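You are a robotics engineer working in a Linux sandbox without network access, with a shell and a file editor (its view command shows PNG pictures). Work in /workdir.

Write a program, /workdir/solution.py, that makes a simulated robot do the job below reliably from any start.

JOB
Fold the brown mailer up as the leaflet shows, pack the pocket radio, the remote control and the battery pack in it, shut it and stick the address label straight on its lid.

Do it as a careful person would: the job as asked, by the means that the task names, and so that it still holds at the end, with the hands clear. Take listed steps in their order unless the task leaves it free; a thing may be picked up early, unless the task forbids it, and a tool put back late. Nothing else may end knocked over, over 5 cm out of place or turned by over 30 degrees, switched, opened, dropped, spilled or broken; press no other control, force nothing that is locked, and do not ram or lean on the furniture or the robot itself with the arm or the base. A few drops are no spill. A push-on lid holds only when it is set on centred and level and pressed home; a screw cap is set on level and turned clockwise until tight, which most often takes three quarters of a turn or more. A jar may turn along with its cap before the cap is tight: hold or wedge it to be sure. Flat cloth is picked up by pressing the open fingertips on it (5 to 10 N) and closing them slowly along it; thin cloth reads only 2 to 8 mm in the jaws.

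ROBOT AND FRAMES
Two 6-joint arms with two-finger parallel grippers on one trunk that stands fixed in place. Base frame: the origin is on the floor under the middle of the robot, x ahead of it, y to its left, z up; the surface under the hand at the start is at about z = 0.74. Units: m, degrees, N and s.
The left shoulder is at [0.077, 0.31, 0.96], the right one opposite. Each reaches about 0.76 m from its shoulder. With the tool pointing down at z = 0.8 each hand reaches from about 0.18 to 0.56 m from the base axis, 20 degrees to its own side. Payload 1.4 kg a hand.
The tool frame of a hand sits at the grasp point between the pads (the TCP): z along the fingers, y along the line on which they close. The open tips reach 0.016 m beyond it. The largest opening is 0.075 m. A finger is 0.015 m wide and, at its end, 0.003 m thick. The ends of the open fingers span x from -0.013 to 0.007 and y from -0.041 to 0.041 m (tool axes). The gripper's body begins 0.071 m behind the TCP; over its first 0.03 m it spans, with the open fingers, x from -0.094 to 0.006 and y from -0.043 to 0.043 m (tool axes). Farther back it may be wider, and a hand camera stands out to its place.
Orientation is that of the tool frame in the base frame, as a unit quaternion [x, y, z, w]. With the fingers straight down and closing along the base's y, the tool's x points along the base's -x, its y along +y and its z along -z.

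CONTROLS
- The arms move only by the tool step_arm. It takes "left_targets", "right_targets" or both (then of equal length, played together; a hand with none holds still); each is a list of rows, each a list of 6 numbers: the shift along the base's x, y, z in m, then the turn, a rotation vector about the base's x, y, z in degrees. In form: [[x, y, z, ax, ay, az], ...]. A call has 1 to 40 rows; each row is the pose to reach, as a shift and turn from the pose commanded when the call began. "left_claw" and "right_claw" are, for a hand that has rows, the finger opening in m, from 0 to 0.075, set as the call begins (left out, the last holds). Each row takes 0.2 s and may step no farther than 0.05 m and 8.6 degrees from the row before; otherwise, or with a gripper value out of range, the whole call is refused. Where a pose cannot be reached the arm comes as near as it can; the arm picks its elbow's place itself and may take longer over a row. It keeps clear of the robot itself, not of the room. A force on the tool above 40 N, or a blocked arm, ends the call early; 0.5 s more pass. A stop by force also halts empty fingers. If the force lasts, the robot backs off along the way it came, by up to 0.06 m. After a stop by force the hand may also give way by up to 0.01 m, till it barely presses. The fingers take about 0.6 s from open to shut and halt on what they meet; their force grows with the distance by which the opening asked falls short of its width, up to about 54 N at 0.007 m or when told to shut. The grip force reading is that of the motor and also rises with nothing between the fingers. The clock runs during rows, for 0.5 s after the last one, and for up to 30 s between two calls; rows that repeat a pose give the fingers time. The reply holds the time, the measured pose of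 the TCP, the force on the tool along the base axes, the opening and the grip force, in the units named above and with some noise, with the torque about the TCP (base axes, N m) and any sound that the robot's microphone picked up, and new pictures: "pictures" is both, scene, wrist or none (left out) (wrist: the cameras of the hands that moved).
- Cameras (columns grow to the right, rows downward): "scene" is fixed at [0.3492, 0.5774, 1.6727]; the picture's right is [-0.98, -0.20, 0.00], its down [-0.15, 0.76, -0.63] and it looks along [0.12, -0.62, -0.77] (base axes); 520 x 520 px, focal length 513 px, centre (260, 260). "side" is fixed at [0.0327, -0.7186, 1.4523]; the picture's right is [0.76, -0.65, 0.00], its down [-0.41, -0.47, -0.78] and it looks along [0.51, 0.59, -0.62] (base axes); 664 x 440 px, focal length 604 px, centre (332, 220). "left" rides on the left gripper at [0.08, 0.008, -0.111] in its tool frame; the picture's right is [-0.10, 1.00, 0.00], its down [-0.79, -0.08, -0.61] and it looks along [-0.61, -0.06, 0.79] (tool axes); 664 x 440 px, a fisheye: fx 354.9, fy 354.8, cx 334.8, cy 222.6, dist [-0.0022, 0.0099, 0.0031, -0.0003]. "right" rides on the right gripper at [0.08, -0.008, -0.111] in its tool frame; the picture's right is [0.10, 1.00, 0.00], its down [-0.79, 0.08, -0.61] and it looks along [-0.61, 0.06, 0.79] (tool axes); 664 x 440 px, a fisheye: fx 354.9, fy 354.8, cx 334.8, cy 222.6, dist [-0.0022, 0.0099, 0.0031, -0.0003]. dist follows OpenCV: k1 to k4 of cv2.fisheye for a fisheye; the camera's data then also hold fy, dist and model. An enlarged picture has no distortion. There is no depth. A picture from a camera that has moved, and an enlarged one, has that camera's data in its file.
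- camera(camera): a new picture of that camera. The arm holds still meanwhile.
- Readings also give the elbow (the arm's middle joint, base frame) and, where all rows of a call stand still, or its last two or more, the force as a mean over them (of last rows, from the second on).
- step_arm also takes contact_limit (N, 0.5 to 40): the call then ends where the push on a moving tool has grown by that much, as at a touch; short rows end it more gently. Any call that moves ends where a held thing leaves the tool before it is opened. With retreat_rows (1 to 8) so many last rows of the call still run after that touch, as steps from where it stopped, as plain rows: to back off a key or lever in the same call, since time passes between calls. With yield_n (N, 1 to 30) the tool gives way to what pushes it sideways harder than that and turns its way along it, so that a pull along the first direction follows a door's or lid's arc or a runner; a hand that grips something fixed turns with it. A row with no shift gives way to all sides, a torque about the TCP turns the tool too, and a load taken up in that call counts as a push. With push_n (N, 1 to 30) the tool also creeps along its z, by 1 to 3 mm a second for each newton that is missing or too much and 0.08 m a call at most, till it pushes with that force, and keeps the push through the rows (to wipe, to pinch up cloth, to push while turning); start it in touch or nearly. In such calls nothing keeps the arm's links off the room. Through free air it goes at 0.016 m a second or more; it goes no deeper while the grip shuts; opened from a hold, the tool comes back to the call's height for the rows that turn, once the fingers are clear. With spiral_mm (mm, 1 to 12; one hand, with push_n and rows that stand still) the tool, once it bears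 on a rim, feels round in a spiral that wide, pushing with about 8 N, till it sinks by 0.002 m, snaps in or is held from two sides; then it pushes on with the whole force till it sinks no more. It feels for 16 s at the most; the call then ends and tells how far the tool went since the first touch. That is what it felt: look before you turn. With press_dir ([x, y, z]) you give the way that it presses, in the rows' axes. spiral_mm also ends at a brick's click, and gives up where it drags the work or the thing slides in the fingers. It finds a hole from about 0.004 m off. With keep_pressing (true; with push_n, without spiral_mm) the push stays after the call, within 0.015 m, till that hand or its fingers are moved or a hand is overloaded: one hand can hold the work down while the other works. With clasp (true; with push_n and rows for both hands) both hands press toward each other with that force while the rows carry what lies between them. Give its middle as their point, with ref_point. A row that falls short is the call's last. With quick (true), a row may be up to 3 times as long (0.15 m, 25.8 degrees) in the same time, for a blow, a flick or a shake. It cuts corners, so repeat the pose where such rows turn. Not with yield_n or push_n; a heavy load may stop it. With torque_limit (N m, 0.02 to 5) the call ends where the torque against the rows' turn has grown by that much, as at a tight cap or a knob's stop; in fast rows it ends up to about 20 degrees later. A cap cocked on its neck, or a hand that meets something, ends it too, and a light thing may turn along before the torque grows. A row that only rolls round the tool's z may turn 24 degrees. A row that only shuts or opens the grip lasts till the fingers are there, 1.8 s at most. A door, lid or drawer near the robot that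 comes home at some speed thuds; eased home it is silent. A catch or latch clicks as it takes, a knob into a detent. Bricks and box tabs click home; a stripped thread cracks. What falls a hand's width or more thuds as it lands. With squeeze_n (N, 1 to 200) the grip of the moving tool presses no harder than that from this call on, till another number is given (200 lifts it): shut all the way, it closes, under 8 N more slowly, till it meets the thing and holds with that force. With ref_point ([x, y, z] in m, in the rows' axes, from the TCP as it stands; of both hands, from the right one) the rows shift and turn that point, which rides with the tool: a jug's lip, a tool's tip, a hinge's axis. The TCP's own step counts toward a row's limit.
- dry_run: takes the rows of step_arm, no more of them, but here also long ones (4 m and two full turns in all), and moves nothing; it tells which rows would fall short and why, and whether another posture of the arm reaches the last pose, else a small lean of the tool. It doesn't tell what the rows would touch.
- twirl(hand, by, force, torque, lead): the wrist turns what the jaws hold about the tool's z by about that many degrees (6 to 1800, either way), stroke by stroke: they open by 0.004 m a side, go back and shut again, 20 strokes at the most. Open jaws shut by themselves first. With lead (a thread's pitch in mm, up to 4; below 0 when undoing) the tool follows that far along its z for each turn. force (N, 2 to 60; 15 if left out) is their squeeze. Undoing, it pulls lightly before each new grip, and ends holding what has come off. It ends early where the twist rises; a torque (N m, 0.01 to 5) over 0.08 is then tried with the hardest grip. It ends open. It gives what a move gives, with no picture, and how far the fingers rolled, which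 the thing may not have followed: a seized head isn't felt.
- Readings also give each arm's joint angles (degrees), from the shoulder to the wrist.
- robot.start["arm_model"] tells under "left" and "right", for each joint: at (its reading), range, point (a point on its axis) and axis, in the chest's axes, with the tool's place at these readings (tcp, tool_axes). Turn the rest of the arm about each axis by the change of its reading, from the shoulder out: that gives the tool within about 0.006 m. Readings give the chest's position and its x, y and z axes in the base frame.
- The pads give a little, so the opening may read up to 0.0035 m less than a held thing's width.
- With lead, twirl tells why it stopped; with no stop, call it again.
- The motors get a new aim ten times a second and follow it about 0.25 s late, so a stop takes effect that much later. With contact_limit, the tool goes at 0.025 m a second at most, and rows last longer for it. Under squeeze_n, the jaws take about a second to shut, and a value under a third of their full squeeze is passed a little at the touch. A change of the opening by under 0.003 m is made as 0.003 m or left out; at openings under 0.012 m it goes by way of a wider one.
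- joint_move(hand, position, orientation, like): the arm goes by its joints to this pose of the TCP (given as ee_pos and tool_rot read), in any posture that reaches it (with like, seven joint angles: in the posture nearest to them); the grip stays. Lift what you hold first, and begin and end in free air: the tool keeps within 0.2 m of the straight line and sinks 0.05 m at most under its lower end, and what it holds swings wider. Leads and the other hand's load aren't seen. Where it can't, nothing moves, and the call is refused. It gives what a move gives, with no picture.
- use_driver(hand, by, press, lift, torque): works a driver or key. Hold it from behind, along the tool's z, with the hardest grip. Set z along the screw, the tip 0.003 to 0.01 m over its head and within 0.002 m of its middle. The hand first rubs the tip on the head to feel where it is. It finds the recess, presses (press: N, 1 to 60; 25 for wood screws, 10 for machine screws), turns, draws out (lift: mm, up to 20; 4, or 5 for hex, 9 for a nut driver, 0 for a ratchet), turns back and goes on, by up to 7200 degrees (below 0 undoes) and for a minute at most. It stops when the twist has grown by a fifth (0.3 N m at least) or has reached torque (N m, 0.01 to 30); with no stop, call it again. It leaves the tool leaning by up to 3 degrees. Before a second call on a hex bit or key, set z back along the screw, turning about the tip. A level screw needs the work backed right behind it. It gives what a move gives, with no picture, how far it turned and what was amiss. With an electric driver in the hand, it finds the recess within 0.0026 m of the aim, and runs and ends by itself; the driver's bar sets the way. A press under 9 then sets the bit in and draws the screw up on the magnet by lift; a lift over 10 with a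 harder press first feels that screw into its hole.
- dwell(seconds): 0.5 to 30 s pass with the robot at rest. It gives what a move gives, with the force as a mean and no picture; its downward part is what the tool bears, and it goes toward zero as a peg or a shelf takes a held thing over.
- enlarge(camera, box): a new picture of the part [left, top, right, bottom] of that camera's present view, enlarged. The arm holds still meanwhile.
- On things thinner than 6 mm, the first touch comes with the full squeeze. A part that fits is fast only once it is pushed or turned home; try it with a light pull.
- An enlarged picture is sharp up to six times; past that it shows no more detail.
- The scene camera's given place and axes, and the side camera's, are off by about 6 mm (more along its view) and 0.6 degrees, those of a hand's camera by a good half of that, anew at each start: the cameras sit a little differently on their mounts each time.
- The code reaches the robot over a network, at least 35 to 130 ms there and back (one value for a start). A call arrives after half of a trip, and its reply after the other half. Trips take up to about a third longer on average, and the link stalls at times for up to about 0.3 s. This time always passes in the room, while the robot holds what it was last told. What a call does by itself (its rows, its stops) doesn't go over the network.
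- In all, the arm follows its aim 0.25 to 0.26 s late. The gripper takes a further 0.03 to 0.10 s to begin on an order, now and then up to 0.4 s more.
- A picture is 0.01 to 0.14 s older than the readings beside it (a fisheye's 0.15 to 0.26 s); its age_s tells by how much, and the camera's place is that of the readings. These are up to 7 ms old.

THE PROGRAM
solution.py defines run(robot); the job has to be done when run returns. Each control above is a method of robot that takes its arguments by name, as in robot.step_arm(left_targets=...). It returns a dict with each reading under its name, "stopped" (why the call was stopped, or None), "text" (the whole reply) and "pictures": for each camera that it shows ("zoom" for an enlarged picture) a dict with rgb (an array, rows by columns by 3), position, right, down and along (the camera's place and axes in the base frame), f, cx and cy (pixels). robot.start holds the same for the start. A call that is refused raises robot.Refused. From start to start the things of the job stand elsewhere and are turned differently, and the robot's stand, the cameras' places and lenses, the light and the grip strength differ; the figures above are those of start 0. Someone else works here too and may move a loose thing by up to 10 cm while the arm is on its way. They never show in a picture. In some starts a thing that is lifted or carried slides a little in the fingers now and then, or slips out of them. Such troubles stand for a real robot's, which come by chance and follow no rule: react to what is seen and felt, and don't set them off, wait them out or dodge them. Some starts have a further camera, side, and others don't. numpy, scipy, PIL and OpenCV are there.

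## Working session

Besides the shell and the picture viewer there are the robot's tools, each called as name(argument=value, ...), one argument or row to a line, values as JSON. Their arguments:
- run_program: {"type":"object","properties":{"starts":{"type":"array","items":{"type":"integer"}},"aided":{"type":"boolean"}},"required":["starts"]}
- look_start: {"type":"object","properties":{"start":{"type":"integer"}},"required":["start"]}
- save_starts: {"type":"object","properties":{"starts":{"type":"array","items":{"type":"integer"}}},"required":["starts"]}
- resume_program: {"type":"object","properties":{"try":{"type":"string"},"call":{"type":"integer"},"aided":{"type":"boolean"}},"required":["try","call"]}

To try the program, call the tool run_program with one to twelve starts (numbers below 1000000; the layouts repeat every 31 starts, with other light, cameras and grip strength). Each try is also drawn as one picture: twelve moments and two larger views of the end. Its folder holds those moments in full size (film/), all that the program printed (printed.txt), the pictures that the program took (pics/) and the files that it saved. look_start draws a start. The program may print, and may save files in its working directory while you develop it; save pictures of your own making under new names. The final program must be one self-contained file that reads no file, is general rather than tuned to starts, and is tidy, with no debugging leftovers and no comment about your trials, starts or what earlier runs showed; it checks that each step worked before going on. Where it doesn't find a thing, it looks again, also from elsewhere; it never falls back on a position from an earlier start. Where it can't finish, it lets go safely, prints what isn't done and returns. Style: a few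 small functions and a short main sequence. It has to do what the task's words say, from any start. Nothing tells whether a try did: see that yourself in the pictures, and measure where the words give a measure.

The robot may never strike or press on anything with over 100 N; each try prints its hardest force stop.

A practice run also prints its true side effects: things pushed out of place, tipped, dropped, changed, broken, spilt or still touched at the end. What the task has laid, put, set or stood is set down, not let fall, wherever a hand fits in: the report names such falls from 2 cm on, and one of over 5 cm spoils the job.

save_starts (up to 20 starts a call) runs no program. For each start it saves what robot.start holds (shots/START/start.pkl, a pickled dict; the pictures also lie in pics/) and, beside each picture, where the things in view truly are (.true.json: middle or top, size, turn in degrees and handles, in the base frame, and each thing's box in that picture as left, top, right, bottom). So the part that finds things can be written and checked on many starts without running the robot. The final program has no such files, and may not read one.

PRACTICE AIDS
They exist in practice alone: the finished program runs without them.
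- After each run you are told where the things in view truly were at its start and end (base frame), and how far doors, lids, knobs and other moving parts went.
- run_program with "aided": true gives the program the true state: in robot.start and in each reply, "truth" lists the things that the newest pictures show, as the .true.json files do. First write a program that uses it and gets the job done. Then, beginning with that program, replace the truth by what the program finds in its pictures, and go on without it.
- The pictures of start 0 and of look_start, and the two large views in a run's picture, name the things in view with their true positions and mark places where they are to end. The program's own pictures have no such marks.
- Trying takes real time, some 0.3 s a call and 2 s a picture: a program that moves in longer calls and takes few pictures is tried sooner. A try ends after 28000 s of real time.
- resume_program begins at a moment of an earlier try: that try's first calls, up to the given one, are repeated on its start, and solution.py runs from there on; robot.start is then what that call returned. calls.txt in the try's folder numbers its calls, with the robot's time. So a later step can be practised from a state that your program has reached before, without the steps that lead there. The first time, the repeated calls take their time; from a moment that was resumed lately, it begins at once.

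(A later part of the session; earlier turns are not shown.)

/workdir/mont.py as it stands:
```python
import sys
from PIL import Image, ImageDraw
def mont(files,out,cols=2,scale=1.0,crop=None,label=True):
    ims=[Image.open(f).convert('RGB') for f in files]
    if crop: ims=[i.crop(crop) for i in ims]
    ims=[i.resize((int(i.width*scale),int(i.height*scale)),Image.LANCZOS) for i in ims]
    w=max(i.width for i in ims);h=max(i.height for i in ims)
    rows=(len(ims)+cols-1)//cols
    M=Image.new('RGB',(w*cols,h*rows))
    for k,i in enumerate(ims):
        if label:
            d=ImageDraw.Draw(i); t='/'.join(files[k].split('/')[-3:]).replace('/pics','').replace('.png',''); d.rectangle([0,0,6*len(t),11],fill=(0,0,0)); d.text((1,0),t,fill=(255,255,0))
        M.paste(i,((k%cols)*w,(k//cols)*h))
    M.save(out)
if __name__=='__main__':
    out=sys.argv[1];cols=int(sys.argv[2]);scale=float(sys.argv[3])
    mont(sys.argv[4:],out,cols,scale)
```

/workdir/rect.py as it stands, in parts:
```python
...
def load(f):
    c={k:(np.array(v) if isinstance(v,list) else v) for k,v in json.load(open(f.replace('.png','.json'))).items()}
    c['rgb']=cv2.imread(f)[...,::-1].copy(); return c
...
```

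```bash
cd /workdir; cat exp/lib1.py; cat exp/s1.py; cat exp/s2.py
```

```text
import numpy as np, cv2, pickle, time
from scipy.spatial.transform import Rotation as Rot, Slerp
np.set_printoptions(precision=4,suppress=True,linewidth=160)
HANDS=('left','right')
def rv(v): return Rot.from_rotvec(np.array(v,float),degrees=True).as_matrix()
def unit(v): v=np.array(v,float); return v/np.linalg.norm(v)
DOWN=np.diag([-1.,1,-1])
def frame(z,y):
    z=unit(z); y=unit(np.array(y,float)-z*np.dot(y,z)); return np.c_[np.cross(y,z),y,z]

LAG=np.array([.25,.65,.45,.4,.35,.3]); SAG=np.array([0,.9,0,2.6,0,0])
def torques(q):
    s=lambda a:np.sin(np.radians(a)); pit=q[1]+q[2]+q[3]
    t4=s(pit)*(.07+.1*s(q[4])); t3=t4+s(q[1]+q[2]-13.76)*.45
    return np.array([0,t3+s(q[1])*.75,t3,t4,0,0])
KP=np.array([80,80,80,20,12,10.])
TIP=np.array([0,0,.016])
class Bot:
    def __init__(s,robot,cal):
        s.r=robot; s.last=dict(robot.start); s.cal=cal; s.log=[]; s.n=0; s.states=[]
        s.cmd={h:s.read(h) for h in HANDS}; s.lag={h:np.zeros(6) for h in HANDS}
        s.aim={h:(*s.pose(h),np.zeros(6)) for h in HANDS}
    def read(s,h): return np.array(s.last[h+'_ee_pos']),Rot.from_quat(s.last[h+'_tool_rot']).as_matrix()
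    def pose(s,h):
        q=ik(h,*s.read(h)); p,R=fk(h,q+s.cal[h][:6]+SAG*torques(q)); return p+R@TIP+s.cal[h][6:9]/1e3,R
    def joints(s,h,p,R):
        q=ik(h,p-R@TIP-s.cal[h][6:9]/1e3,R)-s.cal[h][:6]; return q-SAG*torques(q)
    def rows(s,h,way,step,turn):
        p,R,F=s.aim[h]; out=[]
        for q,Q,G in way:
            w=Rot.from_matrix(Q@R.T).as_rotvec(degrees=True)
            n=int(max(1,np.ceil(max(np.linalg.norm(q-p)/step,np.linalg.norm(w)/turn,np.linalg.norm(G-F)/4)-1e-6)))
            out+=[(p+(q-p)*k/n,rv(w*k/n)@R,F+(G-F)*k/n) for k in range(1,n+1)]
            p,R,F=q,Q,G
        return out
    def go(s,left=None,right=None,step=.03,turn=6,hold=0,**kw):
        P={h:s.rows(h,w,step,turn) for h,w in (('left',left),('right',right)) if w is not None}
        n=max(len(v) for v in P.values())+hold; C={}
        for h in P:
            P[h]+= [P[h][-1]]*(n-len(P[h])); C[h]=[]; q0=s.joints(h,*s.aim[h][:2])
            for w in P[h]:
                q=s.joints(h,*w[:2])
                if not (np.all(q>LIM[:,0]+1) and np.all(q<LIM[:,1]-1)): raise RuntimeError(f'reach {h} {np.round(s.M.T@(w[0]-s.c)*1e3)} {q}')
                s.lag[h]=np.clip(s.lag[h]+3*(q-q0),-LAG,LAG); q0=q
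                dq=np.degrees(jac(h,q).T@np.r_[w[2][:3],w[2][3:]+np.cross(w[1]@TIP,w[2][:3])]/KP) if w[2].any() else 0
                C[h].append(fk(h,q+s.lag[h]+dq))
        for a in range(0,n,40):
            k=dict(kw)
            if a+40<n: k.pop('pictures',None)
            for h in P:
                p,R=s.cmd[h]
                k[h+'_targets']=[[*map(float,q-p),*map(float,Rot.from_matrix(Q@R.T).as_rotvec(degrees=True))] for q,Q in C[h][a:a+40]]
                s.cmd[h]=C[h][a:a+40][-1]; s.aim[h]=P[h][a:a+40][-1]
            r=s.r.step_arm(**k); s.last.update(r); s.n+=1; s.log.append((dict(s.cmd),{k:v for k,v in r.items() if k!='pictures'}))
            s.states.append((r['time_s'],pickle.dumps((s.cmd,s.lag,s.aim,s.c,s.M,{k:v for k,v in s.last.items() if k!='pictures'})))); pickle.dump(s.states,open('state.pkl','wb'))
            for k in r:
                if 'reach' in k or 'micro' in k or 'sound' in k or 'hear' in k or 'click' in k: print('  !',k,r[k])
            if r['stopped']:
                print('STOP',r['stopped'])
                for h in P: s.cmd[h]=s.read(h); s.aim[h]=(*s.pose(h),np.zeros(6))
                break
        return r
    def show(s,h,tag=''):
        p,R=s.pose(h); c,C,_=s.aim[h]
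        print(tag,h[0],'tip',np.round(s.M.T@(p-s.c)*1e3,1),'err',np.round(s.M.T@(p-c)*1e3,1),'F',np.round(s.M.T@s.last[h+'_ft_force'],0),'op',s.last[h+'_opening'])
    def P(s,x,y,z): return s.c+s.M@[x,y,z]/1e3
    def W(s,pos,z=(0,0,-1),y=(-1,0,0),f=(0,0,0),F=(0,0,0),T=(0,0,0)): R=s.M@frame(z,y); return s.P(*pos)-R@f/1e3,R,np.r_[s.M@F,s.M@T+np.cross(R@f/1e3,s.M@F)]
    def look(s,tag='',cam='side',at=(0,30,30),half=.16):
        r=zoom(s,cam,s.P(*at),half); o=''
        for t in r.get('truth',[]):
            if 'now' in t: o+=' %s=%.0f'%(''.join(w[:1] if w in('left','right') else w[:2] for w in t['name'].split()[2:]),t['now']) if abs(t['now'])>.6 else ''
            elif t['name']=='brown mailer': o+=' M%s/%.0f/%.0f'%(np.round(s.M.T@(t['centre']-s.c)*1e3).astype(int),t['yaw'],t['tilt'])
        print(tag,'>',o); return r
    def locate(s,cam='side'):
        A=[];B=[]
        K={'':(0,0),'front wall':(0,-54),'back wall':(0,54),'right outer wall':(98.3,0),'left outer wall':(-98.3,0)}
        for c in ('side','scene'):
            for t in zoom(s,c,s.P(0,0,0),.16).get('truth',[]):
                n=t['name'][13:]
                if t['name'].startswith('brown mailer') and n in K: A.append(K[n]); B.append((t.get('pivot') or t['centre'])[:2])
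        if len(set(A))<2: print('locate failed'); return
        A=np.array(A)@[1,1j]/1e3; B=np.array(B)@[1,1j]; a=np.angle(((B-B.mean())*np.conj(A-A.mean())).sum()); c=B.mean()-np.exp(1j*a)*A.mean()
        s.c=np.array([c.real,c.imag,.74]); s.M=rv([0,0,np.degrees(a)])
def start14(robot):
    b=Bot(robot,{'left':np.array([-.06,-1.3,.9,-1.5,-.45,.46,-.7,.8,0]),'right':np.array([-.27,-.95,.3,1.35,.36,2.7,6.3,.3,0])})
    b.c=np.array([.376,-.081,.74]); b.M=rv([0,0,-82.5])
    if robot.start['time_s']>0:
        S=[x for x in pickle.load(open('/workdir/runs/%s_start14/state.pkl'%FROM,'rb')) if x[0]<=robot.start['time_s']+1e-3]
        b.cmd,b.lag,b.aim,b.c,b.M,b.last=pickle.loads(S[-1][1]); b.states=S
    b.cams=pickle.load(open('/workdir/shots/14/start.pkl','rb'))['pictures']
    return b
def project(cam,P):
    d=np.asarray(P,float)-cam['position']; x,y,z=d@cam['right'],d@cam['down'],d@cam['along']
    if 'dist' in cam:
        r=np.hypot(x,y)+1e-12; t=np.arctan2(r,z); k=cam['dist']; t=t*(1+k[0]*t**2+k[1]*t**4+k[2]*t**6+k[3]*t**8)
        return np.stack([cam['f']*t*x/r+cam['cx'],cam['fy']*t*y/r+cam['cy']],-1)
    return np.stack([cam['f']*x/z+cam['cx'],cam['f']*y/z+cam['cy']],-1)
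def zoom(b,name,P,half):
    cam=b.cams[name]; u=project(cam,P); H,W=cam['rgb'].shape[:2]
    w=half*cam['f']/np.dot(np.array(P)-cam['position'],cam['along']); hw=w*W/H
    box=[int(max(0,u[0]-hw)),int(max(0,u[1]-w)),int(min(W,u[0]+hw)),int(min(H,u[1]+w))]
    return b.r.enlarge(camera=name,box=box)
LIM=np.array([[-148,173],[-88,118],[2,175],[-88,88],[2,178],[-118,118.]])
def ik(h,p,R):
    """joint angles (6) for a tool pose; nan where out of reach"""
    sg=1 if h=='right' else -1
    W=np.array(p)+R@[-.0444,0,-.1662]-[.06,-sg*.3,.96]
    az=np.arctan2(W[1],W[0]); e=np.array([np.cos(az),np.sin(az),0]); n=np.array([-e[1],e[0],0]); z=R[:,2]
    pitch=np.arctan2(z@e,z[2])%(2*np.pi); d=np.array([np.sin(pitch),np.cos(pitch)])
    a,c=np.array([W@e-.02,W[2]])-.0739*d
    L=np.hypot(a,c); k=(L*L-.264**2-.2522**2)/(2*.264*.2522)
    if abs(k)>1: return np.full(6,np.nan)
    el=np.arccos(k); q2=np.arctan2(a,c)-np.arctan2(.2522*np.sin(el),.264+.2522*k)
    q2,q3=np.degrees(q2),np.degrees(el)+13.76
    a5=-np.cos(pitch)*e+np.sin(pitch)*np.array([0,0,1.]); y0=np.cross(a5,z)
    return np.array([sg*np.degrees(az),q2,q3,np.degrees(pitch)-q2-q3,90+-sg*np.degrees(np.arcsin(z@n)),sg*np.degrees(np.arctan2(-R[:,1]@np.cross(z,y0),R[:,1]@y0))*-1])
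def margin(h,p,R):
    q=ik(h,p,R)
    return -99 if np.isnan(q[0]) else min(np.min(q-LIM[:,0]),np.min(LIM[:,1]-q),q[2]-20)
def fk(h,q):
    sg=1 if h=='right' else -1
    R=rv([0,0,sg*q[0]]); p=np.array([.06,-sg*.3,.96])+R@[.02,0,0]
    for a,L in ((q[1],.264),(q[2]-13.76,.2522),(q[3]+13.76,.0739)):
        R=R@rv([0,a,0]); p=p+R[:,2]*L
    R=R@rv([sg*(q[4]-90),0,0])@rv([0,0,sg*q[5]])
    return p+R@[.0444,0,.1662],R

def sd(a): return np.sin(np.radians(a))
def cd(a): return np.cos(np.radians(a))
def jac(h,q):
    p,R=fk(h,q); J=np.zeros((6,6))
    for j in range(6):
        a,A=fk(h,q+np.eye(6)[j]*.01); J[:3,j]=(a-p)/np.radians(.01); J[3:,j]=Rot.from_matrix(A@R.T).as_rotvec()/np.radians(.01)
    return J

def tilt(a,toward):
    """tool axis leaning a degrees from straight down toward a bearing in the box frame (0: +X, 90: +Y)"""
    return (sd(a)*cd(toward),sd(a)*sd(toward),-cd(a))
def drag(b,c,yaw):
    W=b.W; HL=dict(z=tilt(20,50)); HR=dict(z=tilt(20,130))
    b.go(left=[W((-120,0,120),**HL)],right=[W((120,0,120),**HR)],left_claw=0,right_claw=0)
    b.go(left=[W((-120,0,15),**HL)],right=[W((120,0,15),**HR)])
    b.go(left=[W((-120,0,2),**HL),W((-120,0,2),F=(0,0,-6),**HL)],right=[W((120,0,2),**HR),W((120,0,2),F=(0,0,-6),**HR)],step=.005)
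    b.c=np.array([*c,.74]); b.M=rv([0,0,yaw])
    b.go(left=[W((-120,0,2),F=(0,0,-6),**HL)],right=[W((120,0,2),F=(0,0,-6),**HR)],step=.006,hold=1); b.show('left'); b.show('right')
    b.go(left=[W((-120,0,2),**HL),W((-120,0,100),**HL)],right=[W((120,0,2),**HR),W((120,0,100),**HR)])
    b.locate()
def press(b,h,pos,N=20,**H):
    x,y,z=pos
    b.go(**{h:[b.W((x,y,110),**H),b.W((x,y,z+12),**H)],h+'_claw':0})
    b.go(**{h:[b.W(pos,**H),b.W(pos,F=(0,0,-N),**H)]},step=.005)
def ori(roll,pitch,y):
    """box-frame axes: start straight down with closing axis y, pitch about y's line, then lean along it"""
    R=frame((0,0,-1),y); R=R@rv([roll,0,0])@rv([0,pitch,0]); return dict(z=R[:,2],y=R[:,1])
def peek(b,h,tag='',box=(230,150,430,300),f=(0,0,0)):
    r=b.r.enlarge(camera=h,box=list(box)); o=''
    for t in r.get('truth',[]):
        if 'now' in t and abs(t['now'])>.6: o+=' %s=%.0f'%(''.join(w[:1] if w in('left','right') else w[:2] for w in t['name'].split()[2:]),t['now'])
    p,R=b.pose(h); print(tag,'tip',np.round(b.M.T@((p-b.c)*1e3+R@f),1),'rot',np.round(Rot.from_matrix(b.M.T@R@b.aim[h][1].T@b.M).as_rotvec(degrees=True),1),'F',np.round(b.M.T@b.last[h+'_ft_force']),o)

def tip(b,h,f=(0,0,0)):
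    p,R=b.pose(h); return b.M.T@((p-b.c)*1e3+R@f)
def angles(b,cam,box=(130,50,530,350)):
    r=b.r.enlarge(camera=cam,box=list(box))
    return ' '.join('%s=%.0f'%(''.join(w[:1] if w in('left','right') else w[:2] for w in t['name'].split()[2:]),t['now']) for t in r.get('truth',[]) if 'now' in t and abs(t['now'])>.6)
def hold(b,h,xy,N=12,**H):
    x,y=xy
    b.go(**{h:[b.W((x,y,110),**H),b.W((x,y,18),**H)],h+'_claw':0})
    b.go(**{h:[b.W((x,y,1),**H)]},step=.005); z=tip(b,h)[2]
    b.go(**{h:[b.W((x,y,z),F=(0,0,-N),**H)]}); print('hold',np.round(tip(b,h),1),np.round(b.M.T@b.last[h+'_ft_force']))
def pinch_roll(b,h,hinge,out,L,pitch,sy,N=20,sq=14,top=36,gap=3,share=.5,see=True):
    W=b.W; out=np.array([*out,0.]); ax=np.cross(out,[0,0,1]); f=np.array([0,-sy*37.5,0])
    def H(t,f=f): R=rv(ax*t)@frame((0,0,-1),out*sy)@rv([0,pitch,0]); return dict(z=R[:,2],y=R[:,1],f=f)
    p=np.array([*hinge,0.])+out*(L+gap-75); up=np.array([0,0,1.]); T=-ax*N*share*.075
    b.go(**{h:[W(p+up*50,**H(-2)),W(p+up*16,**H(-2))],h+'_claw':.075})
    b.go(**{h:[W(p+up*2,**H(-2))]},step=.005); z=tip(b,h,f)[2]; p=p+up*z
    b.go(**{h:[W(p,F=(0,0,-N),T=T,**H(-2))]}); o=[round(tip(b,h,f)[2],1),round(tip(b,h,-f)[2],1)]
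    r=b.go(**{h:[W(p,F=(0,0,-N),T=T,**H(-2,f*.95))]*2,h+'_claw':(L-14)/1e3},squeeze_n=sq,hold=3); op=r[h+'_opening']*1e3; g=f*op/75; o+=[op]
    p=tip(b,h,g); t0=-2
    for t in sorted({10,top}):
        r=b.go(**{h:[W(p,F=(0,0,-N),T=ax*0,**H(t0,g))]*(t0<0)+[W(p,F=(0,0,-N),T=ax*.2,**H(u,g)) for u in np.linspace(t0,t,int(abs(t-t0)/2)+1)]},step=.004); t0=t
        ok=r[h+'_opening']*1e3>L-10; o+=[t,r[h+'_opening']*1e3,angles(b,h,(180,120,480,330)) if see else '']
        if not ok: break
    b.go(**{h:[W(p,**H(t,g))],h+'_claw':.075},hold=2)
    b.go(**{h:[W(p+up*25+out*10,**H(t,g)),W(p+up*60+out*10,**H(t/3,g))]}); print((pitch,N,sq,share),*o); return ok
def regrip(b,h,hinge,out,pitch,sy,th,top,N=18,sq=12):
    """wall rests at th; inner finger on the base, roll again"""
    W=b.W; out=np.array([*out,0.]); ax=np.cross(out,[0,0,1]); f=np.array([0,-sy*37.5,0]); up=np.array([0,0,1.])
    def H(t,f=f): R=rv(ax*t)@frame((0,0,-1),out*sy)@rv([0,pitch,0]); return dict(z=R[:,2],y=R[:,1],f=f)
    p=np.array([*hinge,0.])-out*(75-67.5*cd(th)-7)
    b.go(**{h:[W(p+up*70,**H(2)),W(p+up*16,**H(2))],h+'_claw':.075})
    b.go(**{h:[W(p+up*2,**H(2))]},step=.005); p=p+up*tip(b,h,f)[2]
    b.go(**{h:[W(p,F=(0,0,-N),**H(2))]})
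    r=b.go(**{h:[W(p,F=(0,0,-N),**H(2,f*.9))]*2,h+'_claw':.05},squeeze_n=sq,hold=3); op=r[h+'_opening']*1e3; g=f*op/75; print('regrip',op,angles(b,h))
    p=tip(b,h,g)
    r=b.go(**{h:[W(p,F=(0,0,-N),T=ax*.25,**H(u,g)) for u in np.linspace(2,top,int(top/3)+1)]},step=.006); print('  ',r[h+'_opening'],angles(b,h))
    b.go(**{h:[W(p,**H(top,g))],h+'_claw':.075},hold=2)
    b.go(**{h:[W(p+up*30+out*5,**H(top/2,g)),W(p+up*70,**H(0,g))]}); print('  rest',angles(b,h))
def rise(b,h,hinge,out,L,pitch,sy,th,end=84,u=6,sq=25,N=4):
    """wall rests at th: outer pad on its edge, close while following the arc"""
    W=b.W; out=np.array([*out,0.]); ax=np.cross(out,[0,0,1]); up=np.array([0,0,1.]); c=np.array([*hinge,1.3])
    R=rv(-ax*u)@frame((0,0,-1),out*sy)@rv([0,pitch,0]); back=rv(-ax*u)@up; inw=rv(-ax*u)@-out
    low=2+6*abs(sd(pitch)); ov=L*sd(th)+1.3-low
    w=lambda t:max(3,ov/np.tan(np.radians(t+u))+3)
    P=lambda t,g,w_:W(c+L*(out*cd(t)+up*sd(t))-back*ov+inw*(w_/2-g),z=R[:,2],y=R[:,1],F=(0,0,-N*(t>th)))
    w0=min(75,w(th)+12); p,Q,F=P(th,5,w0)
    b.go(**{h:[(p+[0,0,.06],Q,F),(p+[0,0,.015],Q,F)],h+'_claw':w0/1e3}); b.go(**{h:[(p,Q,F)]},step=.005); print('rise',round(ov),round(w0),np.round(tip(b,h,(0,sy*w0/2,0))),angles(b,h))
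    r=b.go(**{h:[P(th,0,w(th))],h+'_claw':0},squeeze_n=sq,hold=3); print('  ',r[h+'_opening'],np.round(tip(b,h)),angles(b,h))
    for T in np.array_split(np.arange(th+4,end+1,4),4):
        r=b.go(**{h:[P(t,0,w(t)) for t in T]},step=.006); print('  ',T[-1],r[h+'_opening'],np.round(tip(b,h)),np.round(b.M.T@r[h+'_ft_force']),angles(b,h))
    return R
def overbend(b,h,hinge,out,pitch,sy,th,top,r=18,u=10,N=6):
    W=b.W; out=np.array([*out,0.]); ax=np.cross(out,[0,0,1]); up=np.array([0,0,1.]); c=np.array([*hinge,1.3])
    def P(t,r=r,F=0,T=0,d=0): R=rv(ax*(t-90))@frame((0,0,-1),out*sy)@rv([0,pitch,0]); return W(c+r*(out*cd(t)+up*sd(t))+out*d,z=R[:,2],y=R[:,1],F=(0,0,-F),T=ax*T)
    t0=90-u; d=67.5*sd(t0-th)/2
    b.go(**{h:[P(t0,75,d=d),P(t0,d=d)],h+'_claw':.07},step=.015)
    r_=b.go(**{h:[P(t0,d=d/2),P(t0),P(t0,F=N)],h+'_claw':0},squeeze_n=60,hold=3); print('over',r_[h+'_opening'],np.round(tip(b,h)),angles(b,h))
    r_=b.go(**{h:[P(t,F=N,T=.3) for t in np.linspace(t0,top,12)]}); print('  ',r_[h+'_opening'],np.round(tip(b,h)),angles(b,h))
    b.go(**{h:[P(t) for t in np.linspace(top,top-36,7)]}); b.go(**{h:[P(top-36)],h+'_claw':.04},hold=2); b.go(**{h:[P(top-36,90)]},step=.015); print('  rest',angles(b,h))
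UP=np.array([0,0,1.])
class Wall:
    def __init__(s,b,h,hinge,out,L,pitch,sy,K=.41):
        s.b,s.h,s.L,s.pitch,s.sy,s.K=b,h,L,pitch,sy,K; s.out=np.array([*out,0.]); s.ax=np.cross(s.out,UP); s.c=np.array([*hinge,1.3]); s.o='left' if h=='right' else 'right'
    def d(s,t): return s.out*cd(t)+UP*sd(t)
    def n(s,t): return s.out*sd(t)-UP*cd(t)
    def M(s,t): return s.K*np.radians(.42*t+9.3)
    def H(s,rho,pitch=None): R=rv(s.ax*rho)@frame((0,0,-1),s.out*s.sy)@rv([0,s.pitch if pitch is None else pitch,0]); return dict(z=R[:,2],y=R[:,1])
    def rise(s,th,u=15,end=75):
        b,h,L,c,d,n=s.b,s.h,s.L,s.c,s.d,s.n; W=b.W
        ov=(L*sd(th)+1.3-6-6*abs(sd(s.pitch)))/cd(u); w=lambda t:max(3,ov/np.tan(np.radians(t+u))+3)
        P=lambda t,g,w_:W(c+L*d(t)-d(90-u)*ov-n(90-u)*(w_/2-g),F=(0,0,-3*(t>th)),**s.H(-u))
        w0=min(75,w(th)+18); p,Q,F=P(th,9,w0); bk=b.M@d(90-u)
        b.go(**{h:[(p+bk*.025+[0,0,.03],Q,F),(p+bk*.02,Q,F)],h+'_claw':w0/1e3}); b.go(**{h:[(p,Q,F)]},step=.005)
        r=b.go(**{h:[P(th,0,w(th))],h+'_claw':0},squeeze_n=25,hold=3)
        r=b.go(**{h:[P(t,0,w(t)) for t in np.arange(th+4,50,4)]},step=.006); print('rise',r[h+'_opening'],np.round(tip(b,h)),angles(b,h))
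        r=b.go(**{h:[P(t,0,w(t)) for t in np.arange(52,end+1,4)],h+'_claw':0},squeeze_n=200,step=.006,hold=2); print('  ',r[h+'_opening'],np.round(tip(b,h)),angles(b,h))
        s.r=min(L-8,(tip(b,h)[2]-1.3)/sd(end))
    def push(s,t0,top=170,rr=52,pitch=None,w=34,k0=1):
        b,h,L,c,d,n,o=s.b,s.h,s.L,s.c,s.d,s.n,s.o; W=b.W; f=(0,s.sy*w/2,0)
        push=lambda t:-n(t)*s.M(t)/(rr/1e3)
        O=lambda t,rho,k=1:W(c+rr*d(t)+n(t)*(1.3+max(0,(L-rr)*sd(90+rho-t))),f=f,F=push(t)*k,**s.H(rho,pitch))
        p,Q,F=b.aim[o]; A=lambda t,k=1:(p,Q,F+np.r_[b.M@(-push(t)*k*[1,1,0]*.6),0,0,0])
        r=b.go(**{h:[O(t0,0)],o:[A(t0)],h+'_claw':w/1e3},hold=1); print('open',np.round(tip(b,h,f)),angles(b,h))
        for T in (np.arange(t0+5,121,6),np.arange(122,top+1,6)):
            r=b.go(**{h:[O(t,0) for t in T],o:[A(t) for t in T]},hold=1); print(T[-1],np.round(tip(b,h,f)),np.round(tip(b,o)),np.round(r[h+'_ft_force']),angles(b,h))
        T=np.linspace(top,76,16); k=lambda t:max(0,(t-88)/(top-88))
        r=b.go(**{h:[O(t,0,k(t)) for t in T],o:[A(t,k(t)) for t in T]})
        b.go(**{h:[W(c+rr*d(76)+UP*50,f=f,**s.H(0,pitch))]}); print('rest',angles(b,h))
def unhold(b,h,dz=.06):
    p,Q,F=b.aim[h]; b.go(**{h:[(p,Q,F*0),(p+[0,0,dz],Q,F*0)]})
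def grab_front(b,h,X=45,th=81,to=88,r=32,pitch=-35,N=6):
    s=-1 if h=='left' else 1; w=Wall(b,h,(s*X,-54),(0,-1),67.5,pitch,s); W=b.W
    P=lambda t,r,F=0:W(w.c+r*w.d(t),F=(0,0,-F),**w.H(t-90))
    b.go(**{h:[P(th,105),P(th,r)],h+'_claw':.035},step=.02); b.go(**{h:[P(th,r)],h+'_claw':0},squeeze_n=200,hold=3)
    r_=b.go(**{h:[P(to,r,N)]},hold=1); print('grab',r_[h+'_opening'],np.round(tip(b,h)),angles(b,h)); return w
def front_ear(b,h,th,e0,gaps,z=34,pitch=-35):
    s=-1 if h=='left' else 1; w=Wall(b,h,(s*95,-54),(0,-1),67.5,pitch,s); W=b.W; H=w.H(th-90); X=np.array([s,0,0.]); I=-w.n(th)
    def P(x,y,op,z=z): return W(w.c+w.d(th)*z+X*x+I*y,f=(0,-s*op/2,0),**H)
    arc=lambda e:(30*cd(e)+13*sd(e),30*sd(e)-9*cd(e))
    b.go(**{h:[P(*arc(e0-30),60,100),P(*arc(e0-30),60)],h+'_claw':.06})
    b.go(**{h:[P(*arc(e),60) for e in np.arange(e0-15,121,15)]+[P(-16,30,60)]},step=.012); print('ear',np.round(tip(b,h)),angles(b,h))
    for g in gaps:
        r=b.go(**{h:[P(-16,g-2,g)],h+'_claw':g/1e3},hold=3,squeeze_n=25); print(' ',g,r[h+'_opening'],angles(b,h))
        b.go(**{h:[P(-16,30,60),P(16,34,60)],h+'_claw':.06},step=.012,hold=1); print('  rest',angles(b,h))
        if g!=gaps[-1]: b.go(**{h:[P(-16,30,60)]},step=.012)
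    b.go(**{h:[P(16,34,60,100)]})
def ear_push(b,h,sy,th,e0,e1,z=34,pitch=-35,rr=30):
    s=-1 if h=='left' else 1; w=Wall(b,h,(s*95,sy*54),(0,sy),67.5,pitch,-s*sy); W=b.W; H=w.H(th-90); X=np.array([s,0,0.]); I=-w.n(th)
    arc=lambda e:(rr*cd(e)+13*sd(e),rr*sd(e)-9*cd(e))
    P=lambda e,z=z,F=0:W(w.c+w.d(th)*z+X*arc(e)[0]+I*arc(e)[1],F=F*(I*cd(e)-X*sd(e)),**H)
    b.go(**{h:[P(e0-30,100),P(e0-30)],h+'_claw':0})
    b.go(**{h:[P(e,F=2) for e in np.linspace(e0-15,e1,12)]},step=.012,hold=1); print('ear',np.round(tip(b,h)),angles(b,h))
    b.go(**{h:[P(e) for e in np.linspace(e1,65,6)]+[P(60,100)]},step=.012); print('  rest',angles(b,h))
def side_wall(b,h,pitch=-20,Y=0,rr=43,lift=50,sq=8):
    s=-1 if h=='left' else 1; o='left' if h=='right' else 'right'; W=b.W
    def H(lean): R=rv([0,s*lean,0])@frame((0,0,-1),(-1,0,0))@rv([0,pitch,0]); return dict(z=R[:,2],y=R[:,1])
    def P(x,z,lean,w=0,F=(0,0)): return W((s*x,Y,z),f=(0,s*w/2,0),F=(s*F[0],0,F[1]),**H(lean))
    d=lambda t:np.array([cd(t),sd(t)]); n=lambda t:np.array([sd(t),-cd(t)])
    pt=lambda a,be:np.array([98.3,1.3])+68*d(a)+6.8*d(a+be/2)+rr*d(a+be)+n(a+be)*2
    p,Q,F=b.aim[o]; b.go(**{o:[(p+[0,0,lift/1e3],Q,F*0)],h:[P(275,110,20),P(265,40,40)],h+'_claw':0})
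    b.go(**{h:[P(245,14,40),P(218,14,40)]},step=.015); print('under',np.round(tip(b,h)),angles(b,h))
    b.go(**{o:[(p,Q,F*0),(p,Q,F)],h:[P(*pt(10,0),40),P(*pt(20,4),40)]},step=.01); print('hook',np.round(tip(b,h)),angles(b,h))
    b.go(**{h:[P(*pt(a,be),40-a/6,F=-1.5*n(a+be)) for a,be in ((30,8),(40,12),(50,17),(60,22),(70,28),(80,35),(88,45))]},step=.015); print('up',np.round(tip(b,h)),angles(b,h))
    b.go(**{h:[P(*pt(88,45),25,70,F=-1.5*n(133))],h+'_claw':.07},step=.012,hold=1)
    b.go(**{h:[P(*pt(90,be),25,70,F=-2*n(80+be)) for be in (55,65,75,85,95,105)]},step=.012); print('over',np.round(tip(b,h,(0,s*35,0))),angles(b,h))
    for B in ((110,120,130),(140,150,160),(170,180,180)):
        way=[]
        for be in B:
            x,z=pt(90,be); lean=min(25,.35*(180-be)); way.append(P(x,z,lean,(99.6-x)/cd(lean),F=(0,-3)))
        r=b.go(**{h:way,h+'_claw':0},squeeze_n=sq,step=.006,hold=2); print(B[-1],r[h+'_opening'],np.round(tip(b,h)),angles(b,h))
    r=b.go(**{h:way[-1:],h+'_claw':0},squeeze_n=40,hold=4); print('sq',r[h+'_opening'],np.round(tip(b,h)),angles(b,h))
    b.go(**{h:[P(95,pt(90,180)[1],0)],h+'_claw':.04},hold=2); b.go(**{h:[P(95,110,0)]}); print('rest',angles(b,h))
```

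```bash
cd /workdir; cat exp/e6.py; cat exp/e9.py; cat exp/e10.py; cat exp/model.py; cat dry.py
```

```text
FROM='026'
def run(robot):
    b=start14(robot); W=b.W; b.locate(); h='right'; print(b.c)
    w=Wall(b,h,(65,-54),(0,-1),67.5,-20,1); w.rise(17); b.locate(); print(b.c)
    hold(b,'left',(-55,32),18,z=tilt(42,0),y=(0,1,0))
    w.push(80,pitch=-35); unhold(b,'left'); b.locate(); print(b.c,b.M[:2,0])
FROM='036'
def run(robot):
    b=start14(robot); W=b.W; b.locate(); h='right'; o='left'; s=1; rr=43; sq=8
    def H(lean): R=rv([0,s*lean,0])@frame((0,0,-1),(-1,0,0))@rv([0,-20,0]); return dict(z=R[:,2],y=R[:,1])
    def P(x,z,lean,w=0,F=(0,0)): return W((s*x,0,z),f=(0,s*w/2,0),F=(s*F[0],0,F[1]),**H(lean))
    d=lambda t:np.array([cd(t),sd(t)]); n=lambda t:np.array([sd(t),-cd(t)])
    pt=lambda a,be:np.array([98.3,1.3])+68*d(a)+6.8*d(a+be/2)+rr*d(a+be)+n(a+be)*2
    b.go(**{h:[P(*pt(a,be),40-a/6,F=-1.5*n(a+be)) for a,be in ((80,30),(88,45))]},step=.015); print('up',np.round(tip(b,h)),angles(b,h))
    b.go(**{h:[P(*pt(88,45),25,70,F=-1.5*n(133))],h+'_claw':.07},step=.012,hold=1); print('open',angles(b,h))
    b.go(**{h:[P(*pt(90,be),25,70,F=-2*n(80+be)) for be in (55,65,75,85,95,105)]},step=.012); print('over',np.round(tip(b,h,(0,s*35,0))),angles(b,h))
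    for B in ((110,120,130),(140,150,160),(170,180,180)):
        way=[]
        for be in B:
            x,z=pt(90,be); lean=min(25,.35*(180-be)); way.append(P(x,z,lean,(99.6-x)/cd(lean),F=(0,-3)))
        r=b.go(**{h:way,h+'_claw':0},squeeze_n=sq,step=.006,hold=2); print(B[-1],r[h+'_opening'],np.round(tip(b,h)),angles(b,h))
    r=b.go(**{h:way[-1:],h+'_claw':0},squeeze_n=40,hold=4); print('sq',r[h+'_opening'],np.round(tip(b,h)),angles(b,h))
    b.go(**{h:[P(95,pt(90,180)[1],0)],h+'_claw':.04},hold=2); b.go(**{h:[P(95,110,0)]}); print('rest',angles(b,h)); b.look(cam='side',at=(90,0,30),half=.1)
FROM='039'
def ang(b,cam):
    r=b.r.enlarge(camera=cam,box=[130,50,530,350]); D={t['name'][13:]:t['now'] for t in r.get('truth',[]) if 'now' in t}
    return [D.get(k) for k in ('right outer wall','right wall top','right inner wall','right front ear','front wall')]
def run(robot):
    b=start14(robot); W=b.W; h='right'; o='left'; s=1
    def H(p): R=frame((0,0,-1),(-1,0,0))@rv([0,p,0]); return dict(z=R[:,2],y=R[:,1])
    def go(tag,**k):
        r=b.go(**k); print(tag,r[h+'_opening'],np.round(tip(b,h)),np.round(r[h+'_ft_force']),ang(b,h),[l for l in r['text'].split('\n') if 'click' in l])
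    go('loose',right=[W((94,22,26),**H(-40))],right_claw=.016,hold=3)
    w=Wall(b,o,(-45,-54),(0,-1),67.5,-35,-1); b.go(left=[b.aim[o]],left_claw=0,squeeze_n=200,hold=3)
    go('front',left=[W(w.c+30*w.d(94),F=(0,0,-10),**w.H(4))],hold=3)
    go('press',right=[W((94,22,17),F=(0,0,-12),**H(-40))],hold=2)
    for w in (.012,0):
        go(w,right=[W((94,22,17),F=(0,0,-12),**H(-40))],right_claw=w,squeeze_n=8,hold=5)
    go('hard',right=[W((94,22,15),F=(0,0,-22),**H(-40))],hold=3)
    go('hardsq',right=[W((94,22,15),F=(0,0,-22),**H(-40))],right_claw=0,squeeze_n=200,hold=5)
    go('lean',right=[W((90,22,15),F=(-4,0,-22),**H(-40))],hold=3)
    go('lean',right=[W((98,22,15),F=(4,0,-22),**H(-40))],hold=3)
def _mirror(P): return [(-x,y) for x,y in P[::-1]]
_ear=[(95,57),(142,57.5),(145,60),(145,104),(120,119),(95,120)]
_right={
 'fear':('front',(95,0),(0,-1),[(x,-y) for x,y in _ear[::-1]]),
 'bear':('back',(95,0),(0,-1),_ear),
 'outer':('base',(98.3,0),(0,-1),[(98.3,-55),(166.3,-55),(166.3,55),(98.3,55)]),
 'top':('outer',(166.3,0),(0,-1),[(166.3,-51.5),(173.1,-51.5),(173.1,51.5),(166.3,51.5)]),
 'inner':('top',(173.1,0),(0,-1),[(173.1,-51.5),(240,-48.5),(240,48.5),(173.1,51.5)]),
 'wing':('lid',(87.3,0),(0,-1),[(87.3,125),(104,128.5),(120,138),(135,151.5),(147,168),(147,199),(87.3,219.5)])}
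PANELS={
 'base':(None,(0,0),(1,0),[(-98.3,-54),(98.3,-54),(98.3,54),(-98.3,54)]),
 'front':('base',(0,-54),(-1,0),[(-95,-121.5),(-10,-121.5),(-7,-114.5),(0,-111.5),(7,-114.5),(10,-121.5),(95,-121.5),(95,-54),(-95,-54)]),
 'back':('base',(0,54),(1,0),[(-95,54),(95,54),(95,122.2),(-95,122.2)]),
 'lid':('back',(0,122.2),(1,0),[(-87.3,122.2),(87.3,122.2),(87.3,227.4),(-87.3,227.4)]),
 'flap':('lid',(0,227.4),(1,0),[(-83,227.4),(83,227.4),(83,271),(80.5,280),(74,286.5),(65,289),(-65,289),(-74,286.5),(-80.5,280),(-83,271)])}
for _n,(_p,(_x,_y),(_a,_b),_P) in _right.items():
    PANELS[_n+'R']=(_p if _p in PANELS else _p+'R',(_x,_y),(_a,_b),_P)
    PANELS[_n+'L']=(_p if _p in PANELS else _p+'L',(-_x,_y),(_a,-_b),_mirror(_P))
def panel_frames(ang):
    F={}
    for n,(par,pt,ax,_) in PANELS.items():
        R=rv(np.array([*ax,0])*ang.get(n,0)); c=np.array([*pt,0])/1000
        P,t=F[par] if par else (np.eye(3),np.zeros(3))
        F[n]=(P@R,t+P@(c-R@c))
    return F
def flat_outline(step=5):
    pts=[];nrm=[]
    polys=[np.array(v[3],np.float32) for v in PANELS.values()]
    for P in polys:
        for a,b in zip(P,np.roll(P,-1,0)):
            L=np.linalg.norm(b-a); t=(b-a)/L; n=np.array([t[1],-t[0]]); k=max(1,int(L/step))
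            for i in range(k):
                p=a+(b-a)*(i+.5)/k
                if all(cv2.pointPolygonTest(Q,tuple(map(float,p+n*d)),False)<0 for Q in polys for d in (2,7)): pts.append([*p,1.3]); nrm.append([*n,0])
    return np.array(pts)/1000,np.array(nrm)
def brownness(rgb):
    f=cv2.GaussianBlur(rgb.astype(np.float32),(0,0),1.)
    return (f[...,0]-f[...,2])/(f.sum(-1)+30),f.mean(-1)
def sample(im,u):
    return cv2.remap(im,(u[...,0]-.5).astype(np.float32),(u[...,1]-.5).astype(np.float32),cv2.INTER_LINEAR,borderMode=cv2.BORDER_REPLICATE)
def fit_flat(cam,M,c,sig=(.08,.08,.08,.02,.02,.02),ranges=(40,25,15,8,5,3,3),piv=None):
    from scipy.optimize import least_squares
    P,N=flat_outline(); B,V=brownness(cam['rgb']); H,W=B.shape
    P=P@M.T+c; N=N@M.T; piv=c if piv is None else piv
    mv=lambda x,Q:(Q-piv)@Rot.from_rotvec(x[:3]).as_matrix().T+piv+x[3:]
    x=np.zeros(6)
    for k in ranges:
        u=project(cam,mv(x,P)); n=project(cam,mv(x,P+N*.001))-u
        t=project(cam,mv(x,P+np.cross(N,M[:,2])*.001))-u; t/=np.linalg.norm(t,axis=1)[:,None]
        n-=t*(n*t).sum(1)[:,None]; n/=np.linalg.norm(n,axis=1)[:,None]
        s=np.arange(-k-3,k+3.1,.5); U=u[:,None]+s[None,:,None]*n[:,None]
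        b=sample(B,U); v=sample(V,U)
        g=b[:,:-12]-b[:,12:]; g2=b[:,4:-8]-b[:,8:-4]
        dark=np.minimum(v[:,:-12],v[:,12:])<.45*np.median(v)
        sc=np.where(dark|(g<.04),0,g+g2); j=np.argmax(sc*(1-.3*np.abs(s[6:-6])/k),1); d=s[6:-6][j]
        e=u+d[:,None]*n
        ok=(sc[np.arange(len(j)),j]>.06)&(e[:,0]>3)&(e[:,0]<W-3)&(e[:,1]>3)&(e[:,1]<H-3)
        f=lambda x:np.r_[((project(cam,mv(x,P[ok]))-e[ok])*n[ok]).sum(1),x/sig*.5]
        x=least_squares(f,x,loss='cauchy',f_scale=max(.7,k/5),x_scale=sig).x
    res=f(x)[:-6]
    return x,mv(x,P),ok,res
"""offline dry run of solution.py with an ideal arm (reach / row-size check)"""
import sys,pickle,runpy,io,contextlib,numpy as np,os
from scipy.spatial.transform import Rotation as Rot
class R:
    Refused=RuntimeError
    def __init__(s,n):
        s.start=pickle.load(open(f'/workdir/shots/{n}/start.pkl','rb')); s.st={k:v for k,v in s.start.items() if k!='pictures'}; s.n=0
    def step_arm(s,**k):
        s.n+=1
        for h in('left','right'):
            if h+'_targets' in k:
                T=np.array([[0]*6]+k[h+'_targets']); d=np.linalg.norm(np.diff(T[:,:3],axis=0),axis=1).max()
                r=Rot.from_rotvec(T[:,3:],degrees=True); a=np.degrees((r[1:]*r[:-1].inv()).magnitude()).max()
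                assert d<=.05 and a<=8.6,(d,a)
                s.st[h+'_ee_pos']=np.array(s.st[h+'_ee_pos'])+T[-1,:3]; s.st[h+'_tool_rot']=(r[-1]*Rot.from_quat(s.st[h+'_tool_rot'])).as_quat()
        return dict(s.st,pictures=s.start['pictures'])
    def __getattr__(s,n):
        def f(**k): s.n+=1; return dict(s.st,pictures=dict(s.start['pictures'],zoom=s.start['pictures']['side']))
        return f
os.makedirs('/tmp/dry',exist_ok=True); os.chdir('/tmp/dry')
r=R(14)
if len(sys.argv)>1:
    import re
    F=re.findall(r"FROM='(\d+)'",open('/workdir/solution.py').read())[-1]
    t=[float(l.split()[1]) for l in open(f'/workdir/runs/{F}_start14/calls.txt') if l.split()[0]==sys.argv[1]][0]+.06
    S=[x for x in pickle.load(open(f'/workdir/runs/{F}_start14/state.pkl','rb')) if x[0]<=t]
    r.st.update(pickle.loads(S[-1][1])[5]); r.st.pop('truth',0); r.start.update(r.st); r.start['time_s']=t
with contextlib.redirect_stdout(io.StringIO()): runpy.run_path('/workdir/solution.py')['run'](r)
print('dry ok',r.n,'calls')
```

```bash
cd /workdir; python3 -c "
import json
d=json.load(open('shots/14/pics/'+[f for f in __import__('os').listdir('shots/14/pics') if 'side' in f and 'true' in f][0]))
for t in (d if isinstance(d,list) else d['things']): print(t)
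" | cut -c1-330; cat runs/041_start14/printed.txt; ls runs/041_start14 runs/041_start14/pics runs/041_start14/film; tail -30 runs/041_start14/calls.txt | cut -c1-250
```

```text
{'name': 'brown mailer', 'centre': [0.376, -0.081, 0.741], 'size': [0.196, 0.108, 0.003], 'yaw': -82.0, 'tilt': 0, 'foot_top_z': [0.74, 0.743], 'box': [308, 230, 381, 312]}
{'name': 'pocket radio', 'centre': [0.334, 0.216, 0.748], 'size': [0.09, 0.054, 0.016], 'yaw': -82.0, 'tilt': 0, 'foot_top_z': [0.74, 0.756], 'box': [274, 364, 317, 414]}
{'name': 'brown mailer inside', 'top': [0.38, -0.08, 0.743], 'size': [0.152, 0.081], 'yaw': -82.0}
{'name': 'remote control', 'centre': [0.462, 0.275, 0.748], 'size': [0.124, 0.038, 0.016], 'yaw': -116.0, 'tilt': 0, 'foot_top_z': [0.74, 0.755], 'box': [190, 360, 256, 414]}
{'name': 'battery pack', 'centre': [0.545, 0.192, 0.748], 'size': [0.052, 0.03, 0.016], 'yaw': -96.0, 'tilt': 0, 'foot_top_z': [0.74, 0.755], 'box': [202, 320, 228, 346]}
{'name': 'address label', 'centre': [0.449, -0.428, 0.815], 'size': [0.1, 0.091, 0.0], 'yaw': -71.0, 'tilt': 0, 'foot_top_z': [0.814, 0.816], 'box': [389, 132, 400, 146]}
{'name': 'brown mailer front wall', 'centre': [0.289, -0.093, 0.741], 'moves': 'turns', 'axis': [-0.13, 0.99, 0.0], 'pivot': [0.322, -0.088, 0.741], 'now': 0.0, 'shut_open': [90.0, 0.0], 'box': [356, 244, 408, 321]}
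{'name': 'brown mailer right front ear', 'centre': [0.306, -0.21, 0.741], 'handles': [[0.312, -0.228, 0.741]], 'moves': 'turns', 'axis': [-0.99, -0.13, 0.0], 'pivot': [0.3, -0.187, 0.741], 'now': -0.0, 'shut_open': [90.0, 0.0], 'box': [382, 229, 409, 251]}
{'name': 'brown mailer right outer wall', 'centre': [0.393, -0.212, 0.741], 'moves': 'turns', 'axis': [-0.99, -0.13, 0.0], 'pivot': [0.389, -0.178, 0.741], 'now': -0.0, 'shut_open': [90.0, 0.0], 'box': [339, 210, 389, 242]}
{'name': 'brown mailer left front ear', 'centre': [0.274, 0.025, 0.741], 'handles': [[0.275, 0.044, 0.741]], 'moves': 'turns', 'axis': [0.99, 0.13, 0.0], 'pivot': [0.275, 0.001, 0.741], 'now': -0.0, 'shut_open': [90.0, 0.0], 'box': [350, 311, 385, 338]}
{'name': 'brown mailer right wall top', 'centre': [0.398, -0.249, 0.741], 'moves': 'turns', 'axis': [-0.99, -0.13, 0.0], 'pivot': [0.398, -0.246, 0.741], 'now': 0.0, 'shut_open': [90.0, 0.0], 'box': [349, 208, 388, 221]}
{'name': 'brown mailer back wall', 'centre': [0.463, -0.069, 0.741], 'moves': 'turns', 'axis': [0.13, -0.99, 0.0], 'pivot': [0.429, -0.074, 0.741], 'now': -0.0, 'shut_open': [90.0, 0.0], 'box': [281, 223, 338, 296]}
{'name': 'brown mailer left outer wall', 'centre': [0.358, 0.05, 0.741], 'moves': 'turns', 'axis': [0.99, 0.13, 0.0], 'pivot': [0.362, 0.016, 0.741], 'now': -0.0, 'shut_open': [90.0, 0.0], 'box': [296, 297, 355, 340]}
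{'name': 'brown mailer right back ear', 'centre': [0.477, -0.187, 0.741], 'handles': [[0.476, -0.205, 0.741]], 'moves': 'turns', 'axis': [-0.99, -0.13, 0.0], 'pivot': [0.476, -0.163, 0.741], 'now': 0.0, 'shut_open': [90.0, 0.0], 'box': [313, 211, 343, 231]}
{'name': 'brown mailer right inner wall', 'centre': [0.403, -0.286, 0.741], 'handles': [[0.407, -0.311, 0.741]], 'moves': 'turns', 'axis': [-0.99, -0.13, 0.0], 'pivot': [0.399, -0.252, 0.741], 'now': 0.0, 'shut_open': [90.0, 0.0], 'box': [350, 196, 394, 219]}
{'name': 'brown mailer left wall top', 'centre': [0.353, 0.087, 0.741], 'moves': 'turns', 'axis': [0.99, 0.13, 0.0], 'pivot': [0.353, 0.084, 0.741], 'now': 0.0, 'shut_open': [90.0, 0.0], 'box': [297, 324, 343, 342]}
loose 0.0157 [94. 18. 24.] [0. 0. 1.] [89.7, 62.4, 110.6, 89.5, 80.9] []
front 0.016 [97. 18. 24.] [-1. -1.  2.] [89.7, 64.3, 109.0, 89.5, 91.3] []
press 0.0157 [97. 14. 14.] [-2.  0. 18.] [89.6, 70.5, 103.8, 89.5, 91.2] []
0.012 0.0143 [97. 14. 14.] [-2. -2. 20.] [89.7, 70.6, 104.6, 89.5, 91.2] []
0 0.0143 [97. 14. 15.] [-3. -2. 18.] [89.7, 70.5, 104.7, 89.5, 91.2] []
hard 0.0143 [98.  8.  8.] [-2. -1. 30.] [89.7, 70.6, 104.8, 89.5, 91.2] []
hardsq 0.0087 [100.   9.   8.] [-2. -2. 32.] [90.1, 67.9, 112.1, 89.6, 91.3] []
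lean 0.0087 [97. 11. 10.] [ -4. -10.  31.] [90.1, 68.2, 111.9, 89.6, 91.3] []
lean 0.0087 [104.   9.   9.] [-3.  7. 29.] [90.0, 68.1, 112.0, 89.5, 91.3] []
runs/041_start14:
calls.txt
film
film.png
pics
printed.txt
solution.py
state.pkl

runs/041_start14/film:
00_130s.png
01_130s.png
02_137s.png
03_137s.png
04_137s.png
05_137s.png
06_145s.png
07_145s.png
08_145s.png
09_145s.png
10_150s.png
11_150s.png

runs/041_start14/pics:
131_zoom.json
131_zoom.png
135_zoom.json
135_zoom.png
137_zoom.json
137_zoom.png
139_zoom.json
139_zoom.png
141_zoom.json
141_zoom.png
144_zoom.json
144_zoom.png
146_zoom.json
146_zoom.png
148_zoom.json
148_zoom.png
150_zoom.json
150_zoom.png
88 119.9 s enlarge
89 123.0 s step_arm
90 123.1 s enlarge
91 124.7 s step_arm
92 124.7 s enlarge
93 126.9 s step_arm
94 128.3 s step_arm
95 128.3 s enlarge
96 129.9 s step_arm
97 130.0 s enlarge
98 132.4 s step_arm
99 133.7 s step_arm
100 133.8 s enlarge
101 135.4 s step_arm
102 137.2 s step_arm
103 137.2 s enlarge
104 138.8 s step_arm
105 138.9 s enlarge
106 140.8 s step_arm
107 140.9 s enlarge
108 142.7 s step_arm
109 142.8 s enlarge
110 144.5 s step_arm
111 144.6 s enlarge
112 146.4 s step_arm
113 146.4 s enlarge
114 147.8 s step_arm
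115 147.9 s enlarge
116 149.4 s step_arm
117 149.5 s enlarge
```

```bash
cd /workdir; python3 mont.py v/a.png 3 0.6 runs/041_start14/pics/*_zoom.png; ls v; python3 -c "
import json
d=json.load(open('start0/pics/'+[f for f in __import__('os').listdir('start0/pics') if 'scene' in f and 'json' in f][0])); print(d)"
```

```text
a.png
b.png
r0.png
{'position': [0.3492, 0.5774, 1.6727], 'right': [-0.9806, -0.1959, 0.0], 'down': [-0.1517, 0.7591, -0.6331], 'along': [0.124, -0.6208, -0.7741], 'f': 512.9, 'cx': 260.0, 'cy': 260.0, 'age_s': 0.061}
```

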